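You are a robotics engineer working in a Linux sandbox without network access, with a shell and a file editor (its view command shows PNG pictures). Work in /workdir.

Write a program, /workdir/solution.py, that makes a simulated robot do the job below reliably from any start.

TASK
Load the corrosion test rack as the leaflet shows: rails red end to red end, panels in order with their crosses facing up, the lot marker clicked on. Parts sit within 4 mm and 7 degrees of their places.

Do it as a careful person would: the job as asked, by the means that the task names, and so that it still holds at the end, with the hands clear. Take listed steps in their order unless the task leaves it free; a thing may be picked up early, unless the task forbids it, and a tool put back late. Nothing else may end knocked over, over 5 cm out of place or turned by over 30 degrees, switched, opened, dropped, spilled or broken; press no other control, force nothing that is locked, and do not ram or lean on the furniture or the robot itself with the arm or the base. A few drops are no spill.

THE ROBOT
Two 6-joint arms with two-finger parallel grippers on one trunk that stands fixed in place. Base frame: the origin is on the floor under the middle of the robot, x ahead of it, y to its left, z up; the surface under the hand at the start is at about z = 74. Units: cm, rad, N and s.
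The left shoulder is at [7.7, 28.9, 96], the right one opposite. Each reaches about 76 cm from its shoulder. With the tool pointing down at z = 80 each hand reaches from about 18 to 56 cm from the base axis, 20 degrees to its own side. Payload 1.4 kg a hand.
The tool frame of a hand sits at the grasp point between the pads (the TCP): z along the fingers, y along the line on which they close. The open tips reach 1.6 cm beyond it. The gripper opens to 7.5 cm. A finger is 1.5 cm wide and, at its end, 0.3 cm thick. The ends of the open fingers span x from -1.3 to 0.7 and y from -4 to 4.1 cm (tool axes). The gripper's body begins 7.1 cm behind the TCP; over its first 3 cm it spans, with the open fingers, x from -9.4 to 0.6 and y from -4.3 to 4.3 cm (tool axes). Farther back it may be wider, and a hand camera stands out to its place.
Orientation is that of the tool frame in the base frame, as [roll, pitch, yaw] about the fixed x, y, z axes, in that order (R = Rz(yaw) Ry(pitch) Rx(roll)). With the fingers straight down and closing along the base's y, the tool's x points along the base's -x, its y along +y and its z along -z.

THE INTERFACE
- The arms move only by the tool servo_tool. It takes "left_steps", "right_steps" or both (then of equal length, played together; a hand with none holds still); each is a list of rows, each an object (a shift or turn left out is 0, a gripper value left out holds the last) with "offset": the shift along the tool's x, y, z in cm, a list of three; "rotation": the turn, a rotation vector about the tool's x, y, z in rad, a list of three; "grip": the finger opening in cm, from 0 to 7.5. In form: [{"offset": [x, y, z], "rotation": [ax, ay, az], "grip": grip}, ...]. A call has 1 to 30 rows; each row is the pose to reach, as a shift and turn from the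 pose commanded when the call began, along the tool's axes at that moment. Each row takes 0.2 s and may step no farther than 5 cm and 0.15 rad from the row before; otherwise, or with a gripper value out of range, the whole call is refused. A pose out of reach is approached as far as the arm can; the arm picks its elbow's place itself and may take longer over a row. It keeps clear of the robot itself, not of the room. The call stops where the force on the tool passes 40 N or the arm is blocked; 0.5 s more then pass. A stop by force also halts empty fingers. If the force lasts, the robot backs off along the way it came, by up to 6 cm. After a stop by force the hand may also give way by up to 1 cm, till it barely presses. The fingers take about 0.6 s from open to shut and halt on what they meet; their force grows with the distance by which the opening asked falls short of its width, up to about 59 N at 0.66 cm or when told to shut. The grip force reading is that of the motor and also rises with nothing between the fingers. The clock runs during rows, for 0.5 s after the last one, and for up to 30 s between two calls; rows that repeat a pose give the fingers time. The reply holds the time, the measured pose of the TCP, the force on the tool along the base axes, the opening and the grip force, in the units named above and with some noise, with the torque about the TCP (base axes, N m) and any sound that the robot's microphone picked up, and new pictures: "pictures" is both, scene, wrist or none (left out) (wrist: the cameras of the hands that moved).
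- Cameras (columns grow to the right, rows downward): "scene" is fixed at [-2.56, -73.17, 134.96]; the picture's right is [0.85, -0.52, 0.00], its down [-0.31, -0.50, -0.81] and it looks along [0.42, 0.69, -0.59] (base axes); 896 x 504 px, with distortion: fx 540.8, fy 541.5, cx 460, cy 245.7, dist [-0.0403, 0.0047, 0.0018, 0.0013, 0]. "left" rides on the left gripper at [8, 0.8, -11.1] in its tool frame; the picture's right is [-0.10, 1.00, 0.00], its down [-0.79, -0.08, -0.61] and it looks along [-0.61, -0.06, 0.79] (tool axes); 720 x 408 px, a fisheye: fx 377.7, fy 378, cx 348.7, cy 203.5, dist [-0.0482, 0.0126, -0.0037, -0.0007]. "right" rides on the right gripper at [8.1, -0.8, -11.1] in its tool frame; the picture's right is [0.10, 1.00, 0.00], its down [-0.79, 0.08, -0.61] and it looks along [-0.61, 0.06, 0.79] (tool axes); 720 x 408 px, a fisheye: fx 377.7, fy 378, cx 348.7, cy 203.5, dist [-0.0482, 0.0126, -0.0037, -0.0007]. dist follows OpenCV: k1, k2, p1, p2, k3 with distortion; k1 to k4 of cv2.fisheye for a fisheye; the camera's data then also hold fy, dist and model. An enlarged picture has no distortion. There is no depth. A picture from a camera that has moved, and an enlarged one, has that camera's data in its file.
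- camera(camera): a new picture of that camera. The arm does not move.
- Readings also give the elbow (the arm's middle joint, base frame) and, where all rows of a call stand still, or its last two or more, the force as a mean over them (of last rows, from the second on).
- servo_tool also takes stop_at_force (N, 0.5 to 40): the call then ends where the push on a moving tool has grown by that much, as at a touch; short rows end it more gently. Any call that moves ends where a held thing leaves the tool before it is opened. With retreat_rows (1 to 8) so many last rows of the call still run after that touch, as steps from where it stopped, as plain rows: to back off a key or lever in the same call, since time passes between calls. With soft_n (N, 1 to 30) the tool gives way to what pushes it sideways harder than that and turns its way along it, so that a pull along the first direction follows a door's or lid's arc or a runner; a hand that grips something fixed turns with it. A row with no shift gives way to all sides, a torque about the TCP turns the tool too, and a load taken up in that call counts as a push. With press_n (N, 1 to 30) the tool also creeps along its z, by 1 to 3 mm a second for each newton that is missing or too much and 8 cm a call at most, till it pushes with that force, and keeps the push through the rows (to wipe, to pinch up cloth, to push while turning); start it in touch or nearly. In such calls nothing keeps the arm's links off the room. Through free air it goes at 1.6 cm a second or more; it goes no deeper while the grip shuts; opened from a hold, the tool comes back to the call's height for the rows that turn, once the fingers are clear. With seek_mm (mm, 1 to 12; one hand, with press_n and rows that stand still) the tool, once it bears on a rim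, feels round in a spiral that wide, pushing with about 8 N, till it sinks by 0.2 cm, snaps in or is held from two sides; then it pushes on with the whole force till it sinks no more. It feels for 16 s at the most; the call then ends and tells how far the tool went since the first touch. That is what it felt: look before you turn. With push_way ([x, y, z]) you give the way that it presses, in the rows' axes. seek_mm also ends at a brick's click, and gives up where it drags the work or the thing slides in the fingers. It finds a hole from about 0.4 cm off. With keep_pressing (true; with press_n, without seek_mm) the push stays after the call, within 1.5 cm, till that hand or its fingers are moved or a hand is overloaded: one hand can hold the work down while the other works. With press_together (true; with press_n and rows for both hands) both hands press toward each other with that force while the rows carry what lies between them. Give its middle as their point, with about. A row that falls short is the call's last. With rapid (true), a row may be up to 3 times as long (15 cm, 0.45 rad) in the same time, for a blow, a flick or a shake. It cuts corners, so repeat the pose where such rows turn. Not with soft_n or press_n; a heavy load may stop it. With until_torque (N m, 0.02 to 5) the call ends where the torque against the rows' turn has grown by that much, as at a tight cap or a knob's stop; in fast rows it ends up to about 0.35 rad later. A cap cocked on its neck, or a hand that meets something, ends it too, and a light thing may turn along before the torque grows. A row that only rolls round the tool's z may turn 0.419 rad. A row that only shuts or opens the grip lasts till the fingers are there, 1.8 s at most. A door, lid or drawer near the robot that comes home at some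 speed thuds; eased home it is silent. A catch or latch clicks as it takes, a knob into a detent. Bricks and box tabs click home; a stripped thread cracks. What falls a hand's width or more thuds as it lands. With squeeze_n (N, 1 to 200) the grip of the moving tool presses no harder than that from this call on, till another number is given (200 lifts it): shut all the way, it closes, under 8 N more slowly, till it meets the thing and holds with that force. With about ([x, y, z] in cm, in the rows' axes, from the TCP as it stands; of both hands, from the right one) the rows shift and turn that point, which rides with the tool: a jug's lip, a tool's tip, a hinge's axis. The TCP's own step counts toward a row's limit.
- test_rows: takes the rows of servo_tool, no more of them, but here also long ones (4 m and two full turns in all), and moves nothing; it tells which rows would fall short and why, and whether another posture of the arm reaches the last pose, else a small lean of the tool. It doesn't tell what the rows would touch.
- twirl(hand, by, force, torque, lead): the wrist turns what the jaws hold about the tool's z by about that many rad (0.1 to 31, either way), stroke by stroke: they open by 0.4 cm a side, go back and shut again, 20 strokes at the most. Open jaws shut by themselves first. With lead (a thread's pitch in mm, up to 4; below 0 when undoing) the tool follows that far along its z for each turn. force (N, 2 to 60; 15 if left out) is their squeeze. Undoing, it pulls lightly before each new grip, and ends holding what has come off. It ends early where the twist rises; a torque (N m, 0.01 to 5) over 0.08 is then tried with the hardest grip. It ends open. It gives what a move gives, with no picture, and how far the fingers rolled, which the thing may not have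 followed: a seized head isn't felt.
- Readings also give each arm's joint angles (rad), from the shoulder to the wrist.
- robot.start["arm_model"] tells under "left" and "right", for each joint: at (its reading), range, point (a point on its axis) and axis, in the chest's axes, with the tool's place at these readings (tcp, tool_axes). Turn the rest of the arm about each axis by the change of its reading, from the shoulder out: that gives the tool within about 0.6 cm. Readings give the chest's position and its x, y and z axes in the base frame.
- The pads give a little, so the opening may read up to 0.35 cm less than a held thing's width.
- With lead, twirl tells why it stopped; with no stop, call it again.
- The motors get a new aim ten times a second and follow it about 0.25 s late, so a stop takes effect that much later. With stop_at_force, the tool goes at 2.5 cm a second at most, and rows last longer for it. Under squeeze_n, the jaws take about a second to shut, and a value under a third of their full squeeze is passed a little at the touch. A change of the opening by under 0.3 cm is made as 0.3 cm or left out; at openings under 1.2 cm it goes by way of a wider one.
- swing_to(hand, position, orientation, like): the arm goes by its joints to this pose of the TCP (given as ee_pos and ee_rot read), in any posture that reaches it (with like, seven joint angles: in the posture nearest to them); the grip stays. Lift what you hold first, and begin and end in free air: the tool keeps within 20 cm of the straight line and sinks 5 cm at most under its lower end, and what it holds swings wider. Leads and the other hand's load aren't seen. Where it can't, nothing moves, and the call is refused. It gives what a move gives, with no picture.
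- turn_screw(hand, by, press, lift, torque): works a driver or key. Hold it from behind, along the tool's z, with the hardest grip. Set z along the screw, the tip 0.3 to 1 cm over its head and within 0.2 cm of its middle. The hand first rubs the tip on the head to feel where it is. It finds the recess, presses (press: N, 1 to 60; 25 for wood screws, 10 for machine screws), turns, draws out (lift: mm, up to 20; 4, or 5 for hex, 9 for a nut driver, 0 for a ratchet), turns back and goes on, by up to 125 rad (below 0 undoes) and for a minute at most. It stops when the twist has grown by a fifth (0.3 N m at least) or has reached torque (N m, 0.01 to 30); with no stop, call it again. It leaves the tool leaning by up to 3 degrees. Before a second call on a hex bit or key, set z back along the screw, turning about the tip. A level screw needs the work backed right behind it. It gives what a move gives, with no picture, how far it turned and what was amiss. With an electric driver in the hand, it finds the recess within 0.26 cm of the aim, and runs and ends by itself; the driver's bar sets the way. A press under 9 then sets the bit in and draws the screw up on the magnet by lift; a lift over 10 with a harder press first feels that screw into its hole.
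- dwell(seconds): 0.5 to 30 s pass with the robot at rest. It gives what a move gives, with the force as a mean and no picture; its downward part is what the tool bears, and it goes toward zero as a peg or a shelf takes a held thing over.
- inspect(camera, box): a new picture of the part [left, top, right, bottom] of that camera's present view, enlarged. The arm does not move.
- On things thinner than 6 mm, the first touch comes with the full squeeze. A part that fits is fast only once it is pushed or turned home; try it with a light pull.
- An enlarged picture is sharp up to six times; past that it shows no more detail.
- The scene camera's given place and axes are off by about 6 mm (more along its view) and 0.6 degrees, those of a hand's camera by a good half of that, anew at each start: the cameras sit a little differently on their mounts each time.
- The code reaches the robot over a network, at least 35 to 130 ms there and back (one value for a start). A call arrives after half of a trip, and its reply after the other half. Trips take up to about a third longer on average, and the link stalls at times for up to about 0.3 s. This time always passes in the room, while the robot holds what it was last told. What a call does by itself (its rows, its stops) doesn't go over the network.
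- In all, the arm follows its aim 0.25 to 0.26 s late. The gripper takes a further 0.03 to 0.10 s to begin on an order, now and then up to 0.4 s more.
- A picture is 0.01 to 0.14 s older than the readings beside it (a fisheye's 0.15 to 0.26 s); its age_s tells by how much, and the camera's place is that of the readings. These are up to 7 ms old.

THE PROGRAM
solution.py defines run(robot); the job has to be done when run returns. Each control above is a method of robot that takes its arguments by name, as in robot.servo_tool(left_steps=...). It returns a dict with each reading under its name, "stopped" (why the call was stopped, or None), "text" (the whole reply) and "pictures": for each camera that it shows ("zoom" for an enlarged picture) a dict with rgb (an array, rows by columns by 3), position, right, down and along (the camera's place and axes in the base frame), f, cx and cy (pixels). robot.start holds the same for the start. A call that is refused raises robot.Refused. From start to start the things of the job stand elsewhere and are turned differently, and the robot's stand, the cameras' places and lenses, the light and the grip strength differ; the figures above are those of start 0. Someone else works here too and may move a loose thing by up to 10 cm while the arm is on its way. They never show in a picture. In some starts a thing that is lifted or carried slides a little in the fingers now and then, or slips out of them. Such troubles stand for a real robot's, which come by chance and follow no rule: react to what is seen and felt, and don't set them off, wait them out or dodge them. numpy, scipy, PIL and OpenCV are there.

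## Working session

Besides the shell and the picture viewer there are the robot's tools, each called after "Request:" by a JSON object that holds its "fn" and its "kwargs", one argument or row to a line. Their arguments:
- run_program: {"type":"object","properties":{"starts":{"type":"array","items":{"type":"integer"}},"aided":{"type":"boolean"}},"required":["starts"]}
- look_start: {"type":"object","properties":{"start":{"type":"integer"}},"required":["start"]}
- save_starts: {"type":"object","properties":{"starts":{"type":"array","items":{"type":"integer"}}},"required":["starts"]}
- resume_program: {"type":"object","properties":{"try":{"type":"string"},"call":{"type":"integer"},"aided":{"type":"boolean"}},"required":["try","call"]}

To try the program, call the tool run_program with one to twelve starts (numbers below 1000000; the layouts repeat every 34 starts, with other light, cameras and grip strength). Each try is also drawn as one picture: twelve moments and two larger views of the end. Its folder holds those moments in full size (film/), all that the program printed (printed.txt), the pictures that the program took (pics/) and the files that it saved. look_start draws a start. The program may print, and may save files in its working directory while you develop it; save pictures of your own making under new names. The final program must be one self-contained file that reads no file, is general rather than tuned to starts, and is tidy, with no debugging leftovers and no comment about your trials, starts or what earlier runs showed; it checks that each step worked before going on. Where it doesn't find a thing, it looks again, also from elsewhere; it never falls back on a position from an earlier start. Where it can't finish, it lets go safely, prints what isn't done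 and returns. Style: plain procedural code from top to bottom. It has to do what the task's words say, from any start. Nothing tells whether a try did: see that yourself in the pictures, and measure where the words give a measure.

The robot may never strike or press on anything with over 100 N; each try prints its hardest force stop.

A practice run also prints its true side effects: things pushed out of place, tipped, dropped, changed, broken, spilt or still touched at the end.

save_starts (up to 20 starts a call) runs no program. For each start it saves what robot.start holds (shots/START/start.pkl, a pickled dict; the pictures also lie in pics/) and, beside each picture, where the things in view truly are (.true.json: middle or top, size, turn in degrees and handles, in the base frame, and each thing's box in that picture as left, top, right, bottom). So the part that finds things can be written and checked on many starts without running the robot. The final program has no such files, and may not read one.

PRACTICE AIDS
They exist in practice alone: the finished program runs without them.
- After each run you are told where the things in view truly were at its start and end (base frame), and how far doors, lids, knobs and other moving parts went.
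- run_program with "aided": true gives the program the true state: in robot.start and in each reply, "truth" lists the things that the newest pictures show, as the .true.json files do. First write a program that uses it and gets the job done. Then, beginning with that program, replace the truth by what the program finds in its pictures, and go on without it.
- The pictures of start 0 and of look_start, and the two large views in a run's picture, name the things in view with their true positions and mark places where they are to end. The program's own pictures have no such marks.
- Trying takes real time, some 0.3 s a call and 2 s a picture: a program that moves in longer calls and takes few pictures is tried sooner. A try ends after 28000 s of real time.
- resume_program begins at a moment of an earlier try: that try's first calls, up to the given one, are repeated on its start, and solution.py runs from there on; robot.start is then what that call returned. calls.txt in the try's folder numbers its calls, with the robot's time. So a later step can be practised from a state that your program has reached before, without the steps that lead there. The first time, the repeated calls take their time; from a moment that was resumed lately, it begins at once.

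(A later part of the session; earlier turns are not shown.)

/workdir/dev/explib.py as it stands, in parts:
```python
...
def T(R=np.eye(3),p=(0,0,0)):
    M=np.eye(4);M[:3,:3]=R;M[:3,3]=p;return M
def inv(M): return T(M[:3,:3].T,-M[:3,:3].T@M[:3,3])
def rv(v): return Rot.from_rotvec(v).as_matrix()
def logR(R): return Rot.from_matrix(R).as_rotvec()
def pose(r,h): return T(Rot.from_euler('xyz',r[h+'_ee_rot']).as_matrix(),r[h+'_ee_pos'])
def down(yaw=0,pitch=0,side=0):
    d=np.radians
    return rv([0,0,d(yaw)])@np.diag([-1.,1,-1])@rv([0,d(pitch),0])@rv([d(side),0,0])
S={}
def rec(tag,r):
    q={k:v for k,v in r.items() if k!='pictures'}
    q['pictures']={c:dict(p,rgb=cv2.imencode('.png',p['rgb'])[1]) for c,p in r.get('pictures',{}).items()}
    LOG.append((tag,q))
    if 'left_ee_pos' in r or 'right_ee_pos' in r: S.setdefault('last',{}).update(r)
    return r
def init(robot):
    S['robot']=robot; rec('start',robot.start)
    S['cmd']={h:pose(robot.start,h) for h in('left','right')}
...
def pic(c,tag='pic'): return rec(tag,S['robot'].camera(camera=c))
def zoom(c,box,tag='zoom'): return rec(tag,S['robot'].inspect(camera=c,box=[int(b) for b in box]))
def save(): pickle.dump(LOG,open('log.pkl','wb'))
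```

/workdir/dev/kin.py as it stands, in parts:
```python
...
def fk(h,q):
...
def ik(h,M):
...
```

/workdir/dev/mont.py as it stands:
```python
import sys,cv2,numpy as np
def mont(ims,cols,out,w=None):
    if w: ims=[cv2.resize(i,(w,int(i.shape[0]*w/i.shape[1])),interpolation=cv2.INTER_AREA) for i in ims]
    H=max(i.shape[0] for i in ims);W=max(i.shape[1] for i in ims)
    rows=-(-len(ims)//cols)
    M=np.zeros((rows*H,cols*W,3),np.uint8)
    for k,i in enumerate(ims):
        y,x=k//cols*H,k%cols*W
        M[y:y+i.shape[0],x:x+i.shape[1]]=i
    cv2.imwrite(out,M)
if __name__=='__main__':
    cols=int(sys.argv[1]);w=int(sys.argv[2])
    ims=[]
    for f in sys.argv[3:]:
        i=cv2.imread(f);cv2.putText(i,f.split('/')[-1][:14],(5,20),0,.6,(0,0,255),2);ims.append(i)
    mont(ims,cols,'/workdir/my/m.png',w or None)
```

```bash
cd /workdir; cat > dev/explib2.py <<'E'
def cur(h): return pose(S['last'],h)
def rows_for(h,path,grip=None,hold=1):
    C=inv(cur(h));rows=[]
    for G in path:
        D=C@G;rows.append(dict(offset=D[:3,3].tolist(),rotation=logR(D[:3,:3]).tolist()))
    rows+=[dict(rows[-1]) for _ in range(hold)]
    if grip is not None:
        for r in rows:r['grip']=grip
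    return rows
def jmove(h,G,grip=None,hold=1,tag='jmove',**kw):
    q1,room=ik(h,G)
    assert room>0,(tag,q1,room)
    while True:
        q0,_=ik(h,cur(h))
        n=1
        while True:
            P=fk(h,np.linspace(q0,q1,n+1))[0]
            dp=np.linalg.norm(np.diff(P[:,:3,3],axis=0),axis=1).max()
            dr=max(np.linalg.norm(logR(a[:3,:3].T@b[:3,:3])) for a,b in zip(P,P[1:]))
            if dp<3.5 and dr<0.125:break
            n+=1
        r=S['robot'].servo_tool(**{h+'_steps':rows_for(h,P[1:21],grip,hold)},**kw);r['hand']=h;r['goal']=G
        rec(tag,r)
        if n<=20 or r['stopped']:break
    E=inv(G)@cur(h)
    if r['stopped'] or np.linalg.norm(E[:3,3])>0.5: print(tag,h,np.round(E[:3,3],2),r['stopped'],r['text'][:200])
    return r
def lmove(h,G,grip=None,hold=1,step=2.0,tag='lmove',**kw):
    A=cur(h);D=inv(A)@G;w=logR(D[:3,:3]);p=D[:3,3]
    n=int(max(1,np.ceil(np.linalg.norm(p)/step),np.ceil(np.linalg.norm(w)/0.12)))
    r=S['robot'].servo_tool(**{h+'_steps':rows_for(h,[A@T(rv(w*(i+1)/n),p*(i+1)/n) for i in range(n)],grip,hold)},**kw);r['hand']=h;r['goal']=G
    return rec(tag,r)
def campose(p): return T(np.array([p['right'],p['down'],p['along']]).T,p['position'])
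def mount(h):
    st=S['robot'].start
    return inv(pose(st,h))@campose(st['pictures'][h])
def lookat(h,eye,target,zmin=84):
    eye=np.array(eye,float);a=np.array(target,float)-eye;a/=np.linalg.norm(a);best=None
    Mi=inv(mount(h))
    for pit in (0,10,20,28):
      for roll in range(0,360,10):
        x=np.cross(a,[0.3,0.1,1]);x/=np.linalg.norm(x)
        R=np.array([x,np.cross(a,x),a]).T@rv([0,0,np.radians(roll)])@rv([-np.radians(pit),0,0])
        G=T(R,eye)@Mi;q,room=ik(h,G)
        pts=np.array([[0,4.3,1.6],[0,-4.3,1.6],[-9.4,4.3,-7],[-9.4,-4.3,-7],[9,0,-12],[-9,0,-18]])@G[:3,:3].T+G[:3,3]
        sc=min(room,0.3)-0.002*pit-0.02*abs(q[5])
        if room>0.03 and pts[:,2].min()>zmin and (best is None or sc>best[0]):best=(sc,G)
    return None if best is None else best[1]
def proj(p,X):
    c=(np.asarray(X,float)-p['position'])@np.array([p['right'],p['down'],p['along']]).T
    x,y=c[...,0]/c[...,2],c[...,1]/c[...,2]
    if p.get('model')=='fisheye':
        r=np.hypot(c[...,0],c[...,1]);t=np.arctan2(r,c[...,2]);k=p['dist']
        s=t*(1+k[0]*t**2+k[1]*t**4+k[2]*t**6+k[3]*t**8)/np.maximum(r,1e-9);x,y=c[...,0]*s,c[...,1]*s
    return np.stack([p['f']*x+p['cx'],p.get('fy',p['f'])*y+p['cy']],-1)
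def zoomat(c,X,half,tag):
    p=pic(c,tag+'_full')['pictures'][c]
    for i,x in enumerate(np.atleast_2d(X)):
        u=proj(p,x);H,W=p['rgb'].shape[:2]
        b=[max(0,u[0]-half),max(0,u[1]-half),min(W,u[0]+half),min(H,u[1]+half)]
        if b[2]-b[0]>20 and b[3]-b[1]>20:
            z=zoom(c,b,tag)['pictures']['zoom'];cv2.imwrite(f'z_{tag}_{i}.png',z['rgb'][:,:,::-1])
E
cat > dev/e2.py <<'E'
def run(robot):
    init(robot)
    jmove('left',T(down(0),[28,38,98]))
    h='right'
    V=[('rail',[52,-10,96],[[58.6,-10.3,74.8],[59.6,-17,74.8],[57.6,-3.3,74.8]],90),
       ('bgtop',[41.5,-19,96],[[41.5,-19,78.6]],110),
       ('brtop',[41.5,1,96],[[41.5,1,78.6]],110),
       ('bgin',[39,-9,92],[[41.5,-19,78]],110),
       ('brin',[39,-9,92],[[41.5,1,78]],110),
       ('side',[24,-12,90],[[41.5,-19,78],[32,-16,77],[41.5,0,78],[32,-3,77]],100),
       ('mk1',[24.5,-48,90],[[27.7,-39.2,76]],70),
       ('mk2',[31,-30,92],[[27.7,-39.2,76]],70),
       ('pan',[29,-36,93],[[42.5,-36,78.5]],120),
       ]
    for tag,eye,X,half in V:
        G=lookat(h,eye,X[0],83)
        if G is None: print('no',tag);continue
        A=cur(h).copy();
        jmove(h,T(down(0),[32,-15,96]))
        jmove(h,G,tag=tag,hold=3,grip=7.5)
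        zoomat(h,X,half,tag)
    jmove(h,T(down(0),[32,-25,100]))
    # gripper seen by the other hand
    G=lookat('left',[36,18,108],[36,-15,104],86)
    jmove('left',G,hold=3)
    for k,(yaw,g) in enumerate([(0,7.5),(90,7.5),(90,1.0),(-80,1.0),(0,0.0)]):
        jmove(h,T(down(yaw),[34,-15,96]),grip=g,hold=4)
        zoomat('left',[[36,-15,104]],190,f'g{k}')
        zoomat('left',[[34,-15,97.5]],65,f'f{k}')
        zoomat('scene',[[34,-15,103]],70,f's{k}')
    save()
E
cat dev/explib.py dev/kin.py dev/explib2.py dev/e2.py > solution.py
```

```text
(no output)
```

Request:
{"fn": "run_program", "kwargs": {
  "starts": [29]
}}

```text
start 29: the program ran to its end; ended at 63 s after 62 calls; force stops 0; side effects: none; picture: runs/005_start29/film.png
truly, at the start (base frame, cm): panel rack base middle [41.5, -9.0, 77.4], turned -90.0 degrees; slotted rail middle [32.0, -9.0, 76.7], turned -90.0 degrees; slotted rail middle [58.6, -10.3, 74.4], turned 98.0 degrees; zinc plated test panel middle [42.5, -36.0, 78.9], turned 180.0 degrees; copper plated test panel middle [49.5, 10.0, 78.9], turned 0.0 degrees; black oxide test panel middle [49.5, -28.0, 78.9], turned 180.0 degrees; blue painted test panel middle [42.5, 18.0, 78.9], turned 180.0 degrees; yellow painted test panel middle [35.5, -28.0, 78.9], turned 0.0 degrees; green painted test panel middle [35.5, 10.0, 78.9], turned 180.0 degrees; lot marker middle [27.7, -39.2, 76.1], turned 73.0 degrees; corrosion test kit board middle [39.5, -9.0, 75.3], turned -90.0 degrees; red banana plug middle [50.2, 29.5, 74.6], turned -90.0 degrees; red banana plug middle [50.2, 33.5, 74.6], turned -90.0 degrees; yellow banana plug middle [50.2, 38.0, 74.6], turned -90.0 degrees; yellow banana plug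 middle [50.2, 42.0, 74.6], turned -90.0 degrees; leaflet middle [72.4, -16.0, 87.3], turned -89.0 degrees
truly, at the end (base frame, cm): panel rack base middle [41.5, -9.0, 77.4], turned -90.0 degrees; slotted rail middle [32.0, -9.0, 76.7], turned -90.0 degrees; slotted rail middle [58.6, -10.3, 74.4], turned 98.0 degrees; zinc plated test panel middle [42.5, -36.0, 78.9], turned 180.0 degrees; copper plated test panel middle [49.5, 10.0, 78.9], turned 0.0 degrees; black oxide test panel middle [49.5, -28.0, 78.9], turned 180.0 degrees; blue painted test panel middle [42.5, 18.0, 78.9], turned 180.0 degrees; yellow painted test panel middle [35.5, -28.0, 78.9], turned 0.0 degrees; green painted test panel middle [35.5, 10.0, 78.9], turned 180.0 degrees; lot marker middle [27.7, -39.2, 76.1], turned 73.0 degrees; corrosion test kit board middle [39.5, -9.0, 75.3], turned -90.0 degrees; leaflet middle [72.4, -16.0, 87.3], turned -89.0 degrees; black banana plug middle [50.2, -47.5, 74.6], turned -90.0 degrees; red banana plug middle [50.2, 29.5, 74.6], turned -90.0 degrees
no rail
no bgtop
no brtop
no mk1
```

```bash
cd /workdir; d=$(ls -d runs/* | tail -1); cd $d; ls z_*; python3 /workdir/dev/mont.py 3 600 z_rail_*.png z_b*png z_mk*png
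```

```text
z_bgin_0.png
z_brin_0.png
z_f0_0.png
z_f1_0.png
z_f2_0.png
z_f3_0.png
z_f4_0.png
z_g0_0.png
z_g1_0.png
z_g2_0.png
z_g3_0.png
z_g4_0.png
z_mk2_0.png
z_pan_0.png
z_s0_0.png
z_s1_0.png
z_s2_0.png
z_s3_0.png
z_s4_0.png
z_side_0.png
z_side_1.png
z_side_2.png
z_side_3.png[ WARN:0@0.006] global loadsave.cpp:275 findDecoder imread_('z_rail_*.png'): can't open/read file: check file path/integrity
Traceback (most recent call last):
  File "/workdir/dev/mont.py", line 16, in <module>
    mont(ims,cols,'/workdir/my/m.png',w or None)
    ~~~~^^^^^^^^^^^^^^^^^^^^^^^^^^^^^^^^^^^^^^^^
  File "/workdir/dev/mont.py", line 3, in mont
    if w: ims=[cv2.resize(i,(w,int(i.shape[0]*w/i.shape[1])),interpolation=cv2.INTER_AREA) for i in ims]
                                   ^^^^^^^
AttributeError: 'NoneType' object has no attribute 'shape'
```

View /workdir/my/m.png

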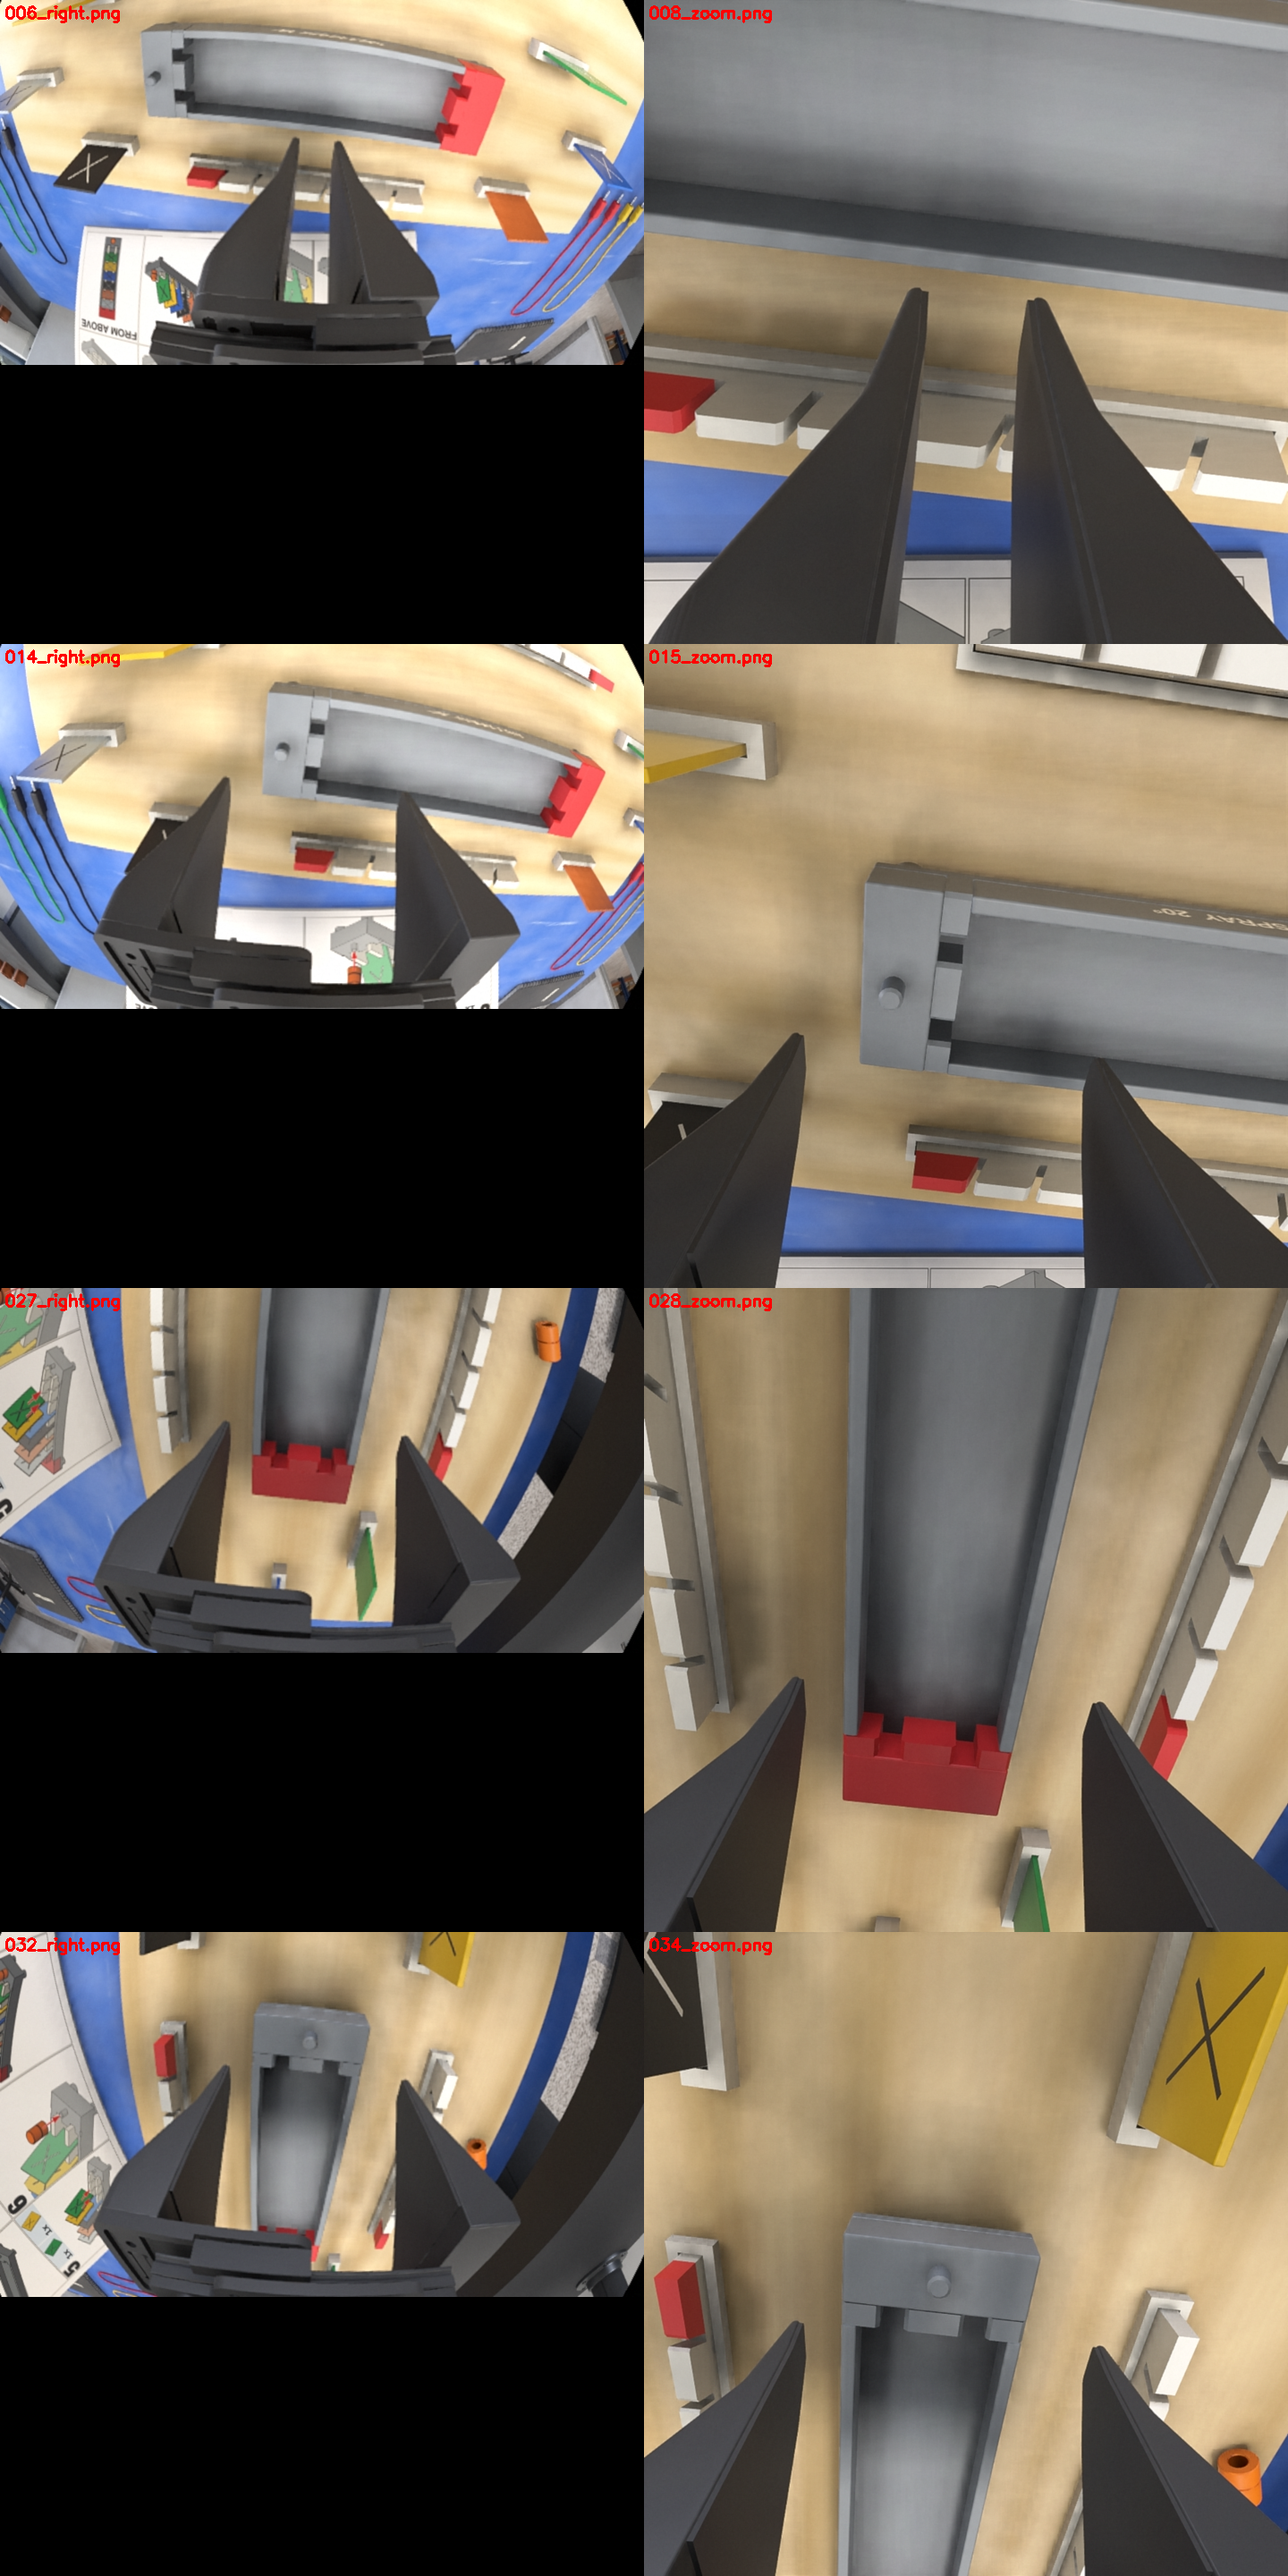

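```bash
cd /workdir/runs/005_start29; python3 /workdir/dev/mont.py 3 560 z_g0_0.png z_g1_0.png z_g2_0.png z_f0_0.png z_f2_0.png z_f3_0.png; cp /workdir/my/m.png /workdir/my/m2.png;  python3 /workdir/dev/mont.py 3 560 z_b*png z_side_[01].png z_mk2_0.png z_pan_0.png
```

```text
(no output)
```

View /workdir/my/m2.png

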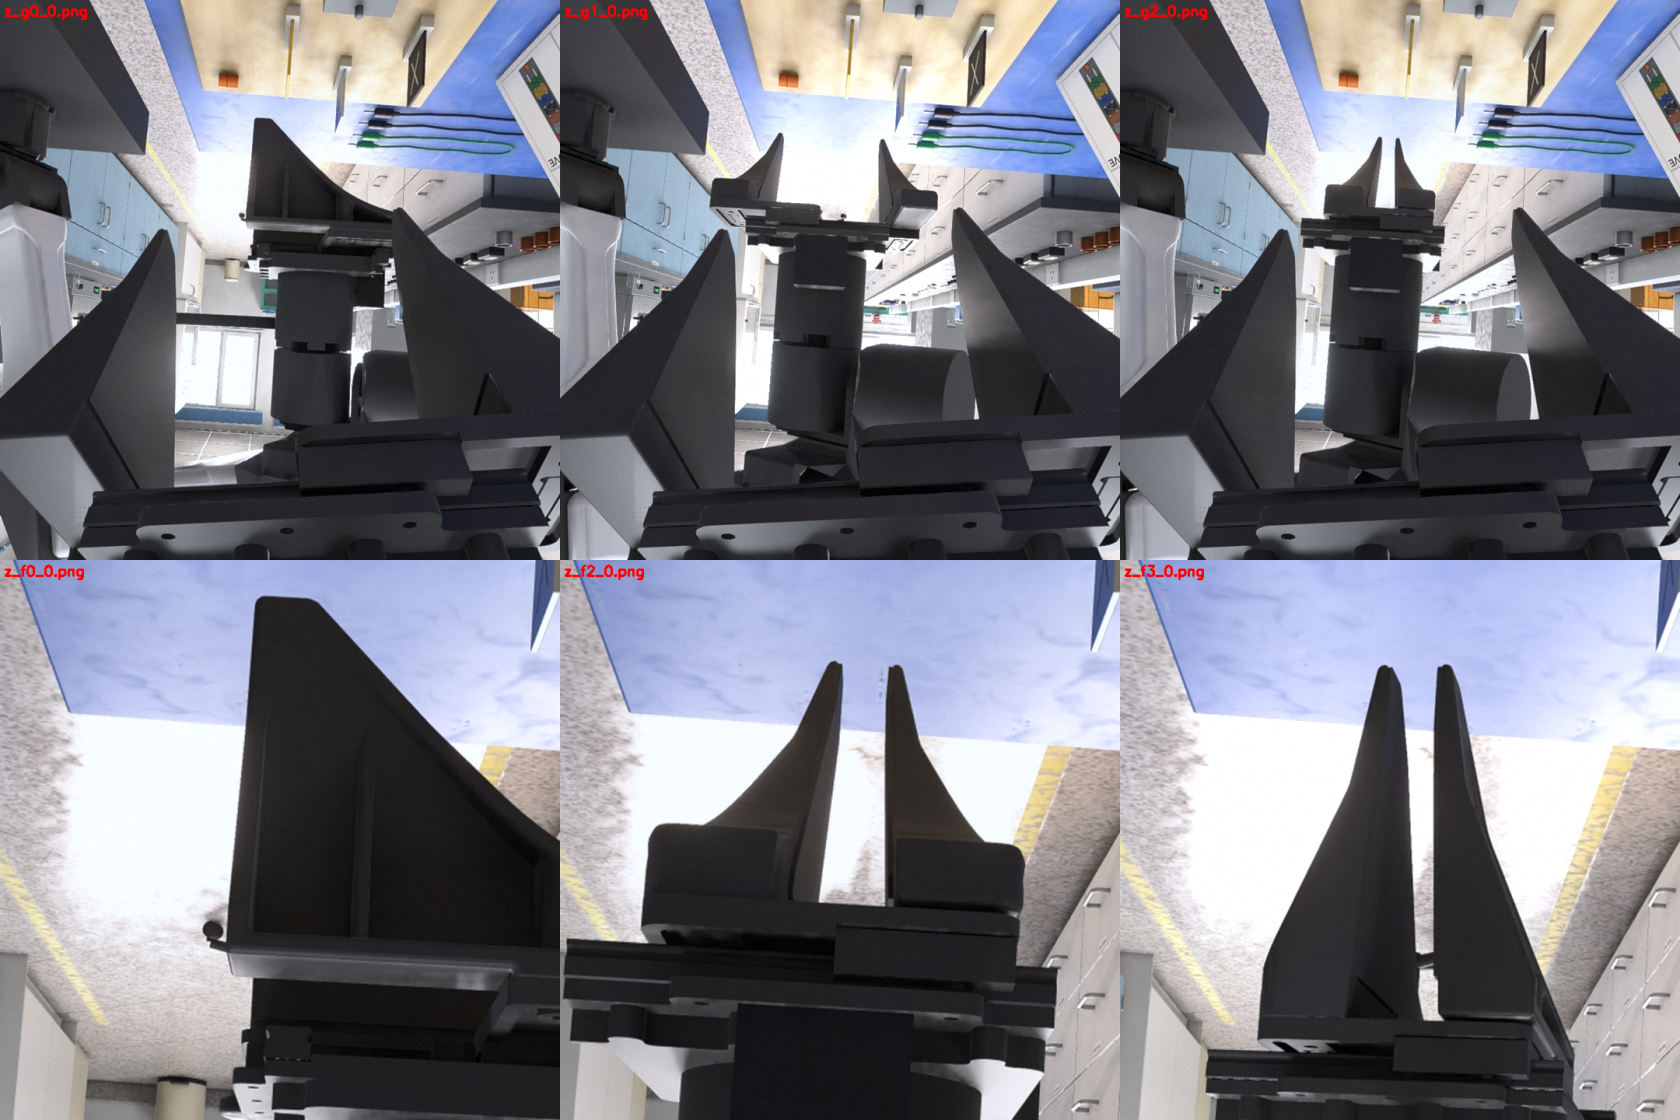

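View /workdir/my/m.png

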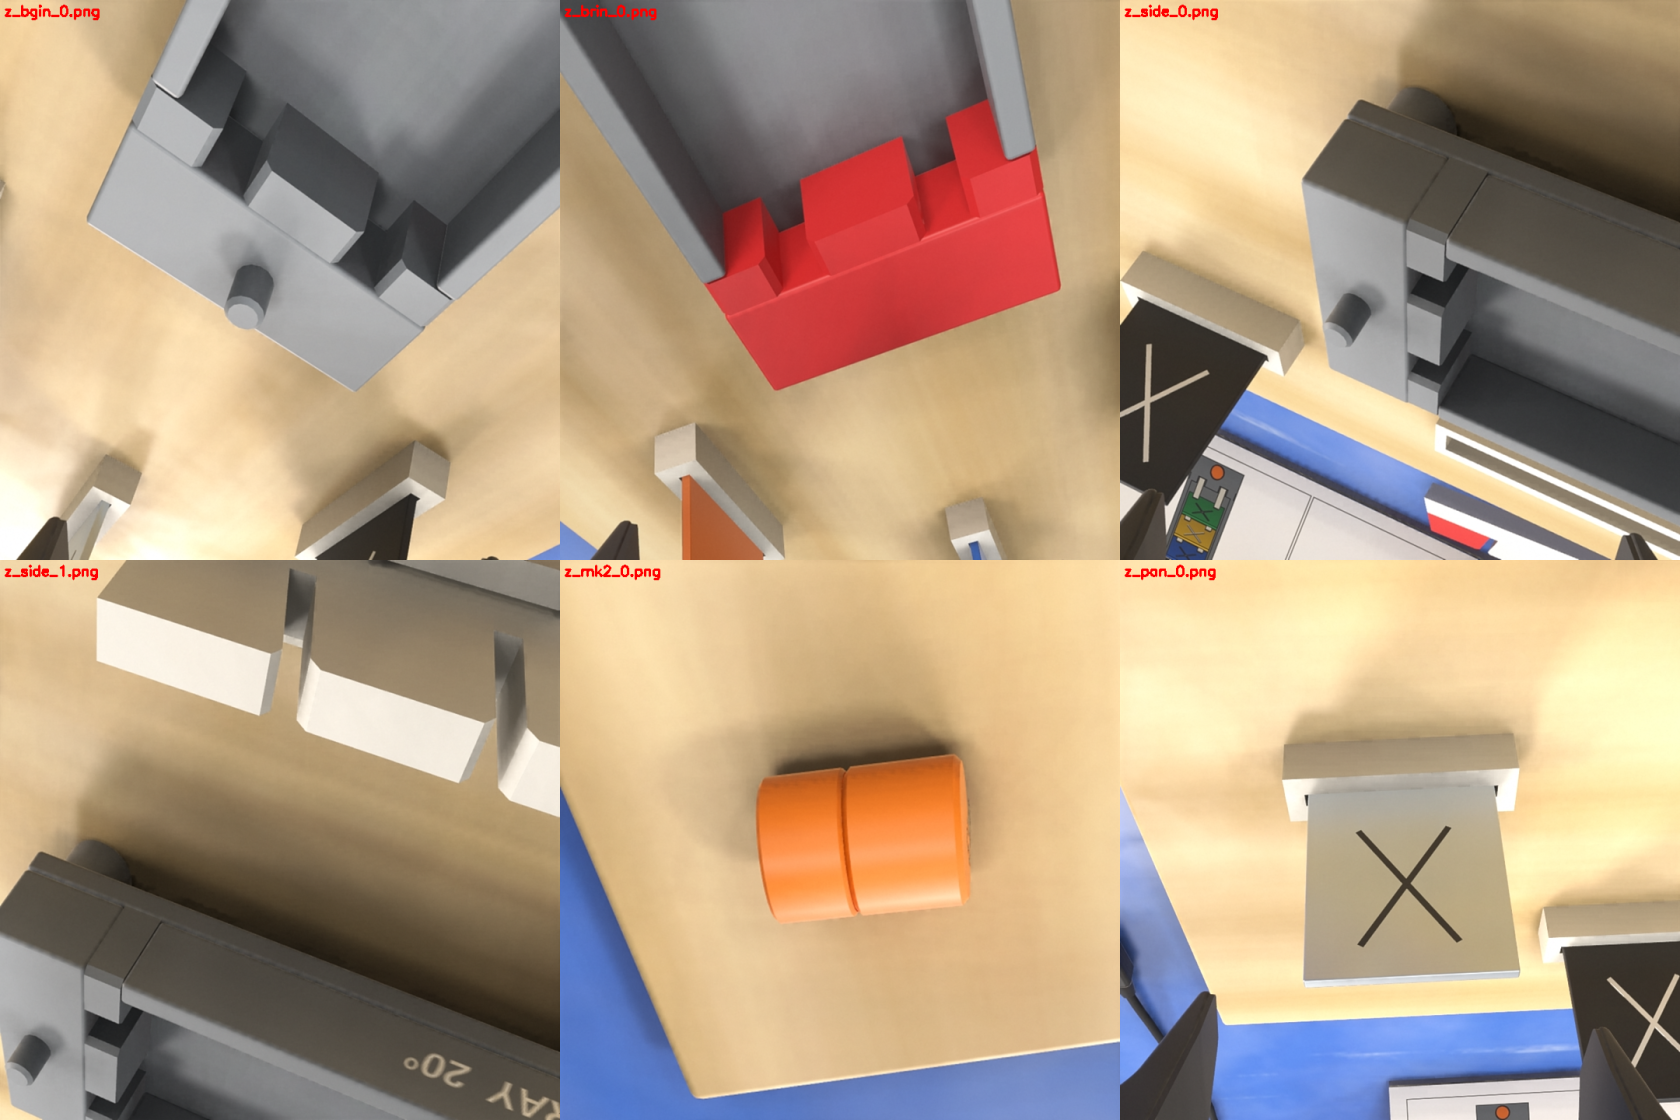

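```bash
cd /workdir; cat > dev/eng0.py <<'E'
import numpy as np, cv2, pickle, glob, json, sys
from scipy.spatial import ConvexHull
from scipy.spatial.transform import Rotation as Rot
np.set_printoptions(precision=3,suppress=True,linewidth=170)
def T(R=np.eye(3),p=(0,0,0)):
    M=np.eye(4);M[:3,:3]=R;M[:3,3]=p;return M
def inv(M): return T(M[:3,:3].T,-M[:3,:3].T@M[:3,3])
def rv(v): return Rot.from_rotvec(v).as_matrix()
def logR(R): return Rot.from_matrix(R).as_rotvec()
def pose(r,h): return T(Rot.from_euler('xyz',r[h+'_ee_rot']).as_matrix(),r[h+'_ee_pos'])
def ap(M,X): return np.asarray(X,float)@M[:3,:3].T+M[:3,3]
def unit(v): return v/np.maximum(np.linalg.norm(v,axis=-1,keepdims=True),1e-9)
def solid(V,col):
    V=np.array(V,float);H=ConvexHull(V)
    E=np.unique(np.round(H.equations,5),axis=0)
    keep=[i for i in range(len(E)) if not any(np.abs(E[i]-E[j]).max()<1e-3 for j in range(i))]
    E=E[keep]
    on=np.abs(V@E[:,:3].T+E[:,3])<2e-3
    ed=[(i,j) for i in H.vertices for j in H.vertices if i<j and (on[i]&on[j]).sum()>=2]
    c=V.mean(0)
    return dict(V=V,A=E[:,:3],b=-E[:,3],edges=ed,col=col,c=c,r=np.linalg.norm(V-c,axis=1).max())
def boxv(x0,x1,y0,y1,z0,z1): return [(x,y,z) for x in(x0,x1) for y in(y0,y1) for z in(z0,z1)]
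def cylv(x,y,rings,n=20): return [(x+r*np.cos(a),y+r*np.sin(a),z) for r,z in rings for a in np.arange(n)*2*np.pi/n]
def mk(spec,step=0.25):
    S=[solid(V,c) for V,c in spec];I=[];off=0
    for s in S:
        for i,j in s['edges']:
            L=np.linalg.norm(s['V'][i]-s['V'][j]);n=max(1,int(L/(step*max(1,(L/5)**.5))))
            I+=[(off+i,off+j,(k+.5)/n) for k in range(n)]
        off+=len(s['V'])
    I=np.array(I);m=dict(solids=S,i=I[:,0].astype(int),j=I[:,1].astype(int),t=I[:,2:3])
    V=np.vstack([s['V'] for s in S]);m['P']=V[m['i']]*(1-m['t'])+V[m['j']]*m['t'];m['D']=unit(V[m['j']]-V[m['i']]);m['V']=V
    return m
def cast(o,d,things):
    n=len(d);best=np.full(n,1e9);nor=np.zeros((n,3));col=np.full(n,-1);who=np.full(n,-1)
    for k,th in enumerate(things):
        M=th['T'];oo=(o-M[:3,3])@M[:3,:3];dd=d@M[:3,:3]
        for s in th['m']['solids']:
            v=s['c']-oo;al=dd@v
            idx=np.nonzero((v@v-al*al<s['r']**2)&(al>-s['r']))[0]
            if not len(idx):continue
            den=dd[idx]@s['A'].T;t=(s['b']-s['A']@oo)/np.where(np.abs(den)<1e-9,1e-9,den)
            tin=np.where(den<0,t,-1e9);f=tin.argmax(1);tin=tin.max(1);tout=np.where(den>=0,t,1e9).min(1)
            hit=(tin<tout)&(tin>0)&(tin<best[idx]);idx=idx[hit]
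            best[idx]=tin[hit];nor[idx]=s['A'][f[hit]]@M[:3,:3].T;col[idx]=s['col'];who[idx]=k
    return best,nor,col,who
def campose(p):
    U,_,Vt=np.linalg.svd(np.array([p['right'],p['down'],p['along']]).T);return T(U@Vt,p['position'])
def view(p):
    rgb=p['rgb'] if p['rgb'].ndim==3 else cv2.imdecode(p['rgb'],1)
    v={k:p.get(k) for k in('f','cx','cy','dist','model')};v['fy']=p.get('fy',p['f'])
    v.update(rgb=rgb,T=campose(p),T0=campose(p),img=cv2.GaussianBlur(rgb.astype(np.float32),(0,0),0.7));return v
def proj(v,X):
    c=(X-v['T'][:3,3])@v['T'][:3,:3];k=v['dist']
    if v['model']=='fisheye':
        r=np.maximum(np.hypot(c[...,0],c[...,1]),1e-9);t=np.arctan2(r,c[...,2]);t2=t*t
        s=t*(1+t2*(k[0]+t2*(k[1]+t2*(k[2]+t2*k[3]))))/r;x,y=c[...,0]*s,c[...,1]*s;bad=t>1.2
    else:
        z=np.maximum(c[...,2],1e-3);x,y=c[...,0]/z,c[...,1]/z;r2=x*x+y*y;bad=r2>(1.6 if v['model'] else 30)
        if v['model']:
            s=1+r2*(k[0]+r2*(k[1]+r2*k[4]));x,y=x*s+2*k[2]*x*y+k[3]*(r2+2*x*x),y*s+k[2]*(r2+2*y*y)+2*k[3]*x*y
    u=np.stack([v['f']*x+v['cx'],v['fy']*y+v['cy']],-1)-(0 if v['model'] else 0.5)
    u[bad]=-1e4;return u
def edges(v,movers,things,gap=1.5):
    o=v['T'][:3,3];H,W=v['rgb'].shape[:2]
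    X=np.vstack([ap(t['T'],t['m']['P']) for t in movers]);D=np.vstack([t['m']['D']@t['T'][:3,:3].T for t in movers])
    own=np.concatenate([np.full(len(t['m']['P']),k) for k,t in enumerate(movers)]);idx=np.concatenate([np.arange(len(t['m']['P'])) for t in movers])
    u=proj(v,X);d=unit(X-o);side=np.cross(d,D)
    ok=(u[:,0]>3)&(u[:,0]<W-4)&(u[:,1]>3)&(u[:,1]<H-4)&(np.linalg.norm(side,axis=1)>0.15)
    X,D,own,idx,d,side=X[ok],D[ok],own[ok],idx[ok],d[ok],unit(side[ok]);dist=np.linalg.norm(X-o,axis=1)
    ok=cast(o,d,things)[0]>dist-0.03
    X,D,own,idx,d,side,dist=X[ok],D[ok],own[ok],idx[ok],d[ok],side[ok],dist[ok]
    a=cast(o,unit(d+side*gap/v['f']),things);b=cast(o,unit(d-side*gap/v['f']),things)
    ok=(a[2]!=b[2])|((a[1]*b[1]).sum(1)<0.85)|(np.abs(a[0]-b[0])>0.5+dist*15/v['f'])
    ok&=np.minimum(a[0],b[0])>dist-0.1-dist*8/v['f']
    X,D,own,idx,side=X[ok],D[ok],own[ok],idx[ok],side[ok]
    u=proj(v,X);tg=unit(proj(v,X+0.01*D)-u);n=np.stack([-tg[:,1],tg[:,0]],1)
    n*=np.sign(((proj(v,X+0.01*side)-u)*n).sum(1))[:,None]
    return dict(X=X,n=n,own=own,idx=idx,ca=a[2][ok],cb=b[2][ok])
def peaks(v,u,n,R):
    s=np.arange(-R-2,R+3,dtype=np.float32);tg=np.stack([-n[:,1],n[:,0]],1);pr=0
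    for k in(-2,-1,0,1,2):
        m=((u+k*tg)[:,None]+s[None,:,None]*n[:,None]).astype(np.float32)
        pr=pr+cv2.remap(v['img'],m[...,0],m[...,1],cv2.INTER_LINEAR,borderMode=cv2.BORDER_REPLICATE)/5
    g=np.linalg.norm(pr[:,2:]-pr[:,:-2],axis=2);c=g[:,1:-1]/(pr[:,2:-2].mean(2)+40)
    l,m,r=g[:,:-2],g[:,1:-1],g[:,2:]
    pk=(m>l)&(m>=r)
    return s[2:-2]+np.where(pk,0.5*(l-r)/np.minimum(l-2*m+r,-1e-6),0),np.where(pk,c*c/(c*c+0.06**2),0)
def draw(v,movers,things,col=(0,255,0)):
    im=v['rgb'][:,:,::-1].copy();e=edges(v,movers,things)
    for u in proj(v,e['X']): cv2.circle(im,(int(u[0]*16+.5),int(u[1]*16+.5)),16,col,-1,cv2.LINE_AA,4)
    return im
def truthT(c,yaw,dz): return T(rv([0,0,np.radians(yaw)]),[c[0],c[1],c[2]-dz])
def resp(v,sg):
    if ('r',sg) in v:return v[('r',sg)]
    L=np.log(cv2.GaussianBlur(v['img'],(0,0),max(.5,sg/4))+40);gx=cv2.Sobel(L,5,1,0)/8;gy=cv2.Sobel(L,5,0,1)/8
    xx,xy,yy=(gx*gx).sum(2),(gx*gy).sum(2),(gy*gy).sum(2);out=[]
    for a in np.arange(12)*np.pi/12:
        c,s=np.cos(a),np.sin(a)
        r=np.maximum(np.sqrt(np.abs(c*c*xx+2*c*s*xy+s*s*yy))-2.5*np.sqrt(np.abs(s*s*xx-2*c*s*xy+c*c*yy)),0)
        out.append(cv2.GaussianBlur((r*r/(r*r+0.02**2)).astype(np.float32),(0,0),sg))
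    v[('r',sg)]=np.array(out);return v[('r',sg)]
def jac(v,X,c):
    u=proj(v,X);G=np.stack([(proj(v,X+1e-3*e)-u)/1e-3 for e in np.eye(3)],-1)
    return u,np.concatenate([G,np.cross((X-c)[:,None],G)],-1)
def cem(v,movers,things,c,sig,scales=(16,8,5,3,2)):
    rng=np.random.default_rng(0);e=edges(v,movers,things);k=rng.permutation(len(e['X']))[:500]
    u,J=jac(v,e['X'][k],c);n=e['n'][k];b=np.round(np.arctan2(n[:,1],n[:,0])/np.pi*12).astype(int)%12
    H,W=v['rgb'].shape[:2];Z=rng.normal(size=(6000,6))*sig
    for sg in scales:
        U=np.round(u+np.einsum('nij,kj->kni',J,Z)).astype(int)
        sc=resp(v,sg)[b,U[...,1].clip(0,H-1),U[...,0].clip(0,W-1)].mean(1)
        top=Z[np.argsort(-sc)[:40]];Jn=np.einsum('ni,nij->nj',n,J)
        C=np.linalg.inv(Jn.T@Jn/len(Jn)/(0.35*sg)**2+np.diag(4/np.array(sig)**2))
        Z=np.vstack([top,top[rng.integers(0,40,3000)]+rng.multivariate_normal(np.zeros(6),C,3000)])
    return delta(top[0],c)
def delta(x,c):
    R=rv(x[3:]);return T(R,c-R@c+x[:3])
def refine(v,movers,things,c,sig,sgs=(5,3,2,1.5,1)):
    x=np.zeros(6);e=edges(v,movers,things)
    for sg in sgs:
        X=ap(delta(x,c),e['X']);u,J=jac(v,X,c);Jn=np.einsum('ni,nij->nj',e['n'],J)
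        s,w=peaks(v,u,e['n'],int(3*sg+1));dx=np.zeros(6)
        for it in range(4):
            p=w*np.exp(-.5*((s-(Jn@dx)[:,None])/sg)**2);W=p.sum(1);r=(p*s).sum(1)/(W+1e-9);W=W/(W+.2)
            P=np.diag(1/np.array(sig)**2)*20
            dx=np.linalg.solve(Jn.T@(Jn*W[:,None])+P,Jn.T@(W*r)-P@x)
        x+=dx
    return delta(x,c),p.max(1).mean()
E
cat > dev/geom.py <<'E'
WOOD,BLUE,GREY,RED,WHITE,ORANGE,DARK,YELLOW,GREEN=range(9)
G=dict(zf=0.6,zp=0.9,zt=3.3,zn=3.25,zw=3.3,xe=10.1,xn=9.2,xw=9.25,yi=1.0,yo=2.0,ch=0.15,cz=0.3,yw=2.9,px=11.3,pr=0.38,pc=0.1,pz=4.4,fx=11,fy=2.3,fr=0.7,W=3.3,L=12.5,
 s0=-7.0,sp=2.8,sw=0.2,sd=1.3,cw=0.15,cd=0.25,rz=1.2,hx=0.6,hy=3.0,hz=1.4,hi=0.2,hj=2.6,rx=0.85,ry=10.5,rh=0.8,ri=.45,rj=10.1,bz=1.2,mr=0.9,mc=0.06,mg=1.1,mh=0.4)
def base_spec(g):
    S=[(boxv(-g['L'],g['L'],-g['W'],g['W'],g['zf'],g['zp']),GREY)]
    for s,c in((-1,RED),(1,GREY)):
        S.append((boxv(s*g['xe'],s*g['L'],-g['W'],g['W'],g['zp'],g['zt']),c))
        zc=g['zn']-g['cz']
        prof=[[(t*g['yi'],z) for t in(-1,1) for z in(g['zp'],zc)]+[(t*(g['yi']-g['ch']),g['zn']) for t in(-1,1)]]
        prof+=[[(t*g['W'],g['zp']),(t*g['W'],g['zn']),(t*(g['yo']+g['ch']),g['zn']),(t*g['yo'],zc),(t*g['yo'],g['zp'])] for t in(-1,1)]
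        S+=[([(s*x,y,z) for x in(g['xn'],g['xe']) for y,z in p],c) for p in prof]
        S.append((boxv(-g['xw'],g['xw'],s*g['yw'],s*g['W'],g['zp'],g['zw']),GREY))
        S+=[(cylv(s*g['fx'],t*g['fy'],[(g['fr'],0),(g['fr'],g['zf'])],16),GREY) for t in(-1,1)]
    S.append((cylv(g['px'],0,[(g['pr'],g['zt']),(g['pr'],g['pz']-g['pc']),(g['pr']-g['pc'],g['pz'])],16),GREY))
    return S
def rail_spec(g):
    tn=np.tan(np.radians(20));zb=g['sd']
    def wall(k,s):
        x=lambda z:g['s0']+k*g['sp']-(z-3)*tn
        return [(x(zb)+s*g['sw'],zb),(x(3-g['cd'])+s*g['sw'],3-g['cd']),(x(3)+s*(g['sw']+g['cw']),3)]
    S=[(boxv(-10,10,-.4,.4,0,zb),WHITE)]
    for k in range(7):
        p=([(-10,zb),(-10,3)] if k==0 else wall(k-1,1))+([(10,zb),(10,3)] if k==6 else wall(k,-1))
        S.append(([(x,y,z) for x,z in p for y in(-.4,.4)],RED if k==0 else WHITE))
    return S
def frame_spec(x,y,a,b,i,j,h):
    return [(boxv(x+s*i,x+s*a,y-b,y+b,0,h),WHITE) for s in(-1,1)]+[(boxv(x-i,x+i,y+s*j,y+s*b,0,h),WHITE) for s in(-1,1)]
HOLD=dict(zinc=(3,-27),copper=(10,19),black=(10,-19),blue=(3,27),yellow=(-4,-19),green=(-4,19))
def board_spec(g):
    S=[(boxv(-16,16,-35,35,-g['bz'],0),WOOD)]
    for x,y in HOLD.values():S+=frame_spec(x,y,g['hx'],g['hy'],g['hi'],g['hj'],g['hz'])
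    for x in(-7.5,11.5):S+=frame_spec(x,0,g['rx'],g['ry'],g['ri'],g['rj'],g['rh'])
    return S
def panel_spec(g): return [(boxv(-.15,.15,-2.5,2.5,0,7.5),GREY)]
def marker_spec(g):
    r,c=g['mr'],g['mc']
    return [(cylv(0,0,[(r-c,-1.3),(r,-1.3+c),(r,1.3-c),(r-c,1.3)],24),ORANGE)]
E
cat > dev/cal1.py <<'E'
exec(open('dev/eng0.py').read());exec(open('dev/geom.py').read())
from mont import mont
def world(g,bx,by,rails=True):
    B=dict(m=mk(board_spec(g)),T=T(np.eye(3),[bx,by,75.2]),spec=board_spec)
    W=[B,dict(m=mk(base_spec(g)),T=truthT([bx+2,by,75.2],-90,0),spec=base_spec),dict(m=mk(rail_spec(g)),T=truthT([bx-7.5,by,75.2],-90,0),spec=rail_spec)]
    if rails: W.append(dict(m=W[-1]['m'],T=truthT([bx+11.5,by,75.2],90,0),spec=rail_spec))
    pm=mk(panel_spec(g))
    W+=[dict(m=pm,T=T(np.eye(3),[bx+x,by+y,75.2]),spec=panel_spec) for x,y in HOLD.values()]
    return W
if __name__=='__main__':
    W=world(G,34.5,-9);ims=[]
    for i in (5,6,7,8,9,11):
        p=json.load(open(f'runs/003_start26/pics/{i:03d}_zoom.json'));p['rgb']=cv2.imread(f'runs/003_start26/pics/{i:03d}_zoom.png')[:,:,::-1].copy()
        v=view(p)
        if i==5:
            D=cem(v,W,W,v['T'][:3,3],[.5,.5,.5,.012,.012,.012]);v['T']=inv(D)@v['T']
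            D,sc=refine(v,W,W,v['T'][:3,3],[.5,.5,.5,.012,.012,.012]);v['T']=inv(D)@v['T'];C=v['T'];print(sc,inv(v['T0'])@C)
        v['T']=C;ims.append(draw(v,W,W))
    mont(ims,2,'my/m.png')
E
PYTHONPATH=dev python3 dev/cal1.py
```

```text
Traceback (most recent call last):
  File "/workdir/dev/cal1.py", line 1, in <module>
    exec(open('dev/eng0.py').read());exec(open('dev/geom.py').read())
    ~~~~^^^^^^^^^^^^^^^^^^^^^^^^^^^^
  File "<string>", line 1, in <module>
ModuleNotFoundError: No module named 'cv2'
```

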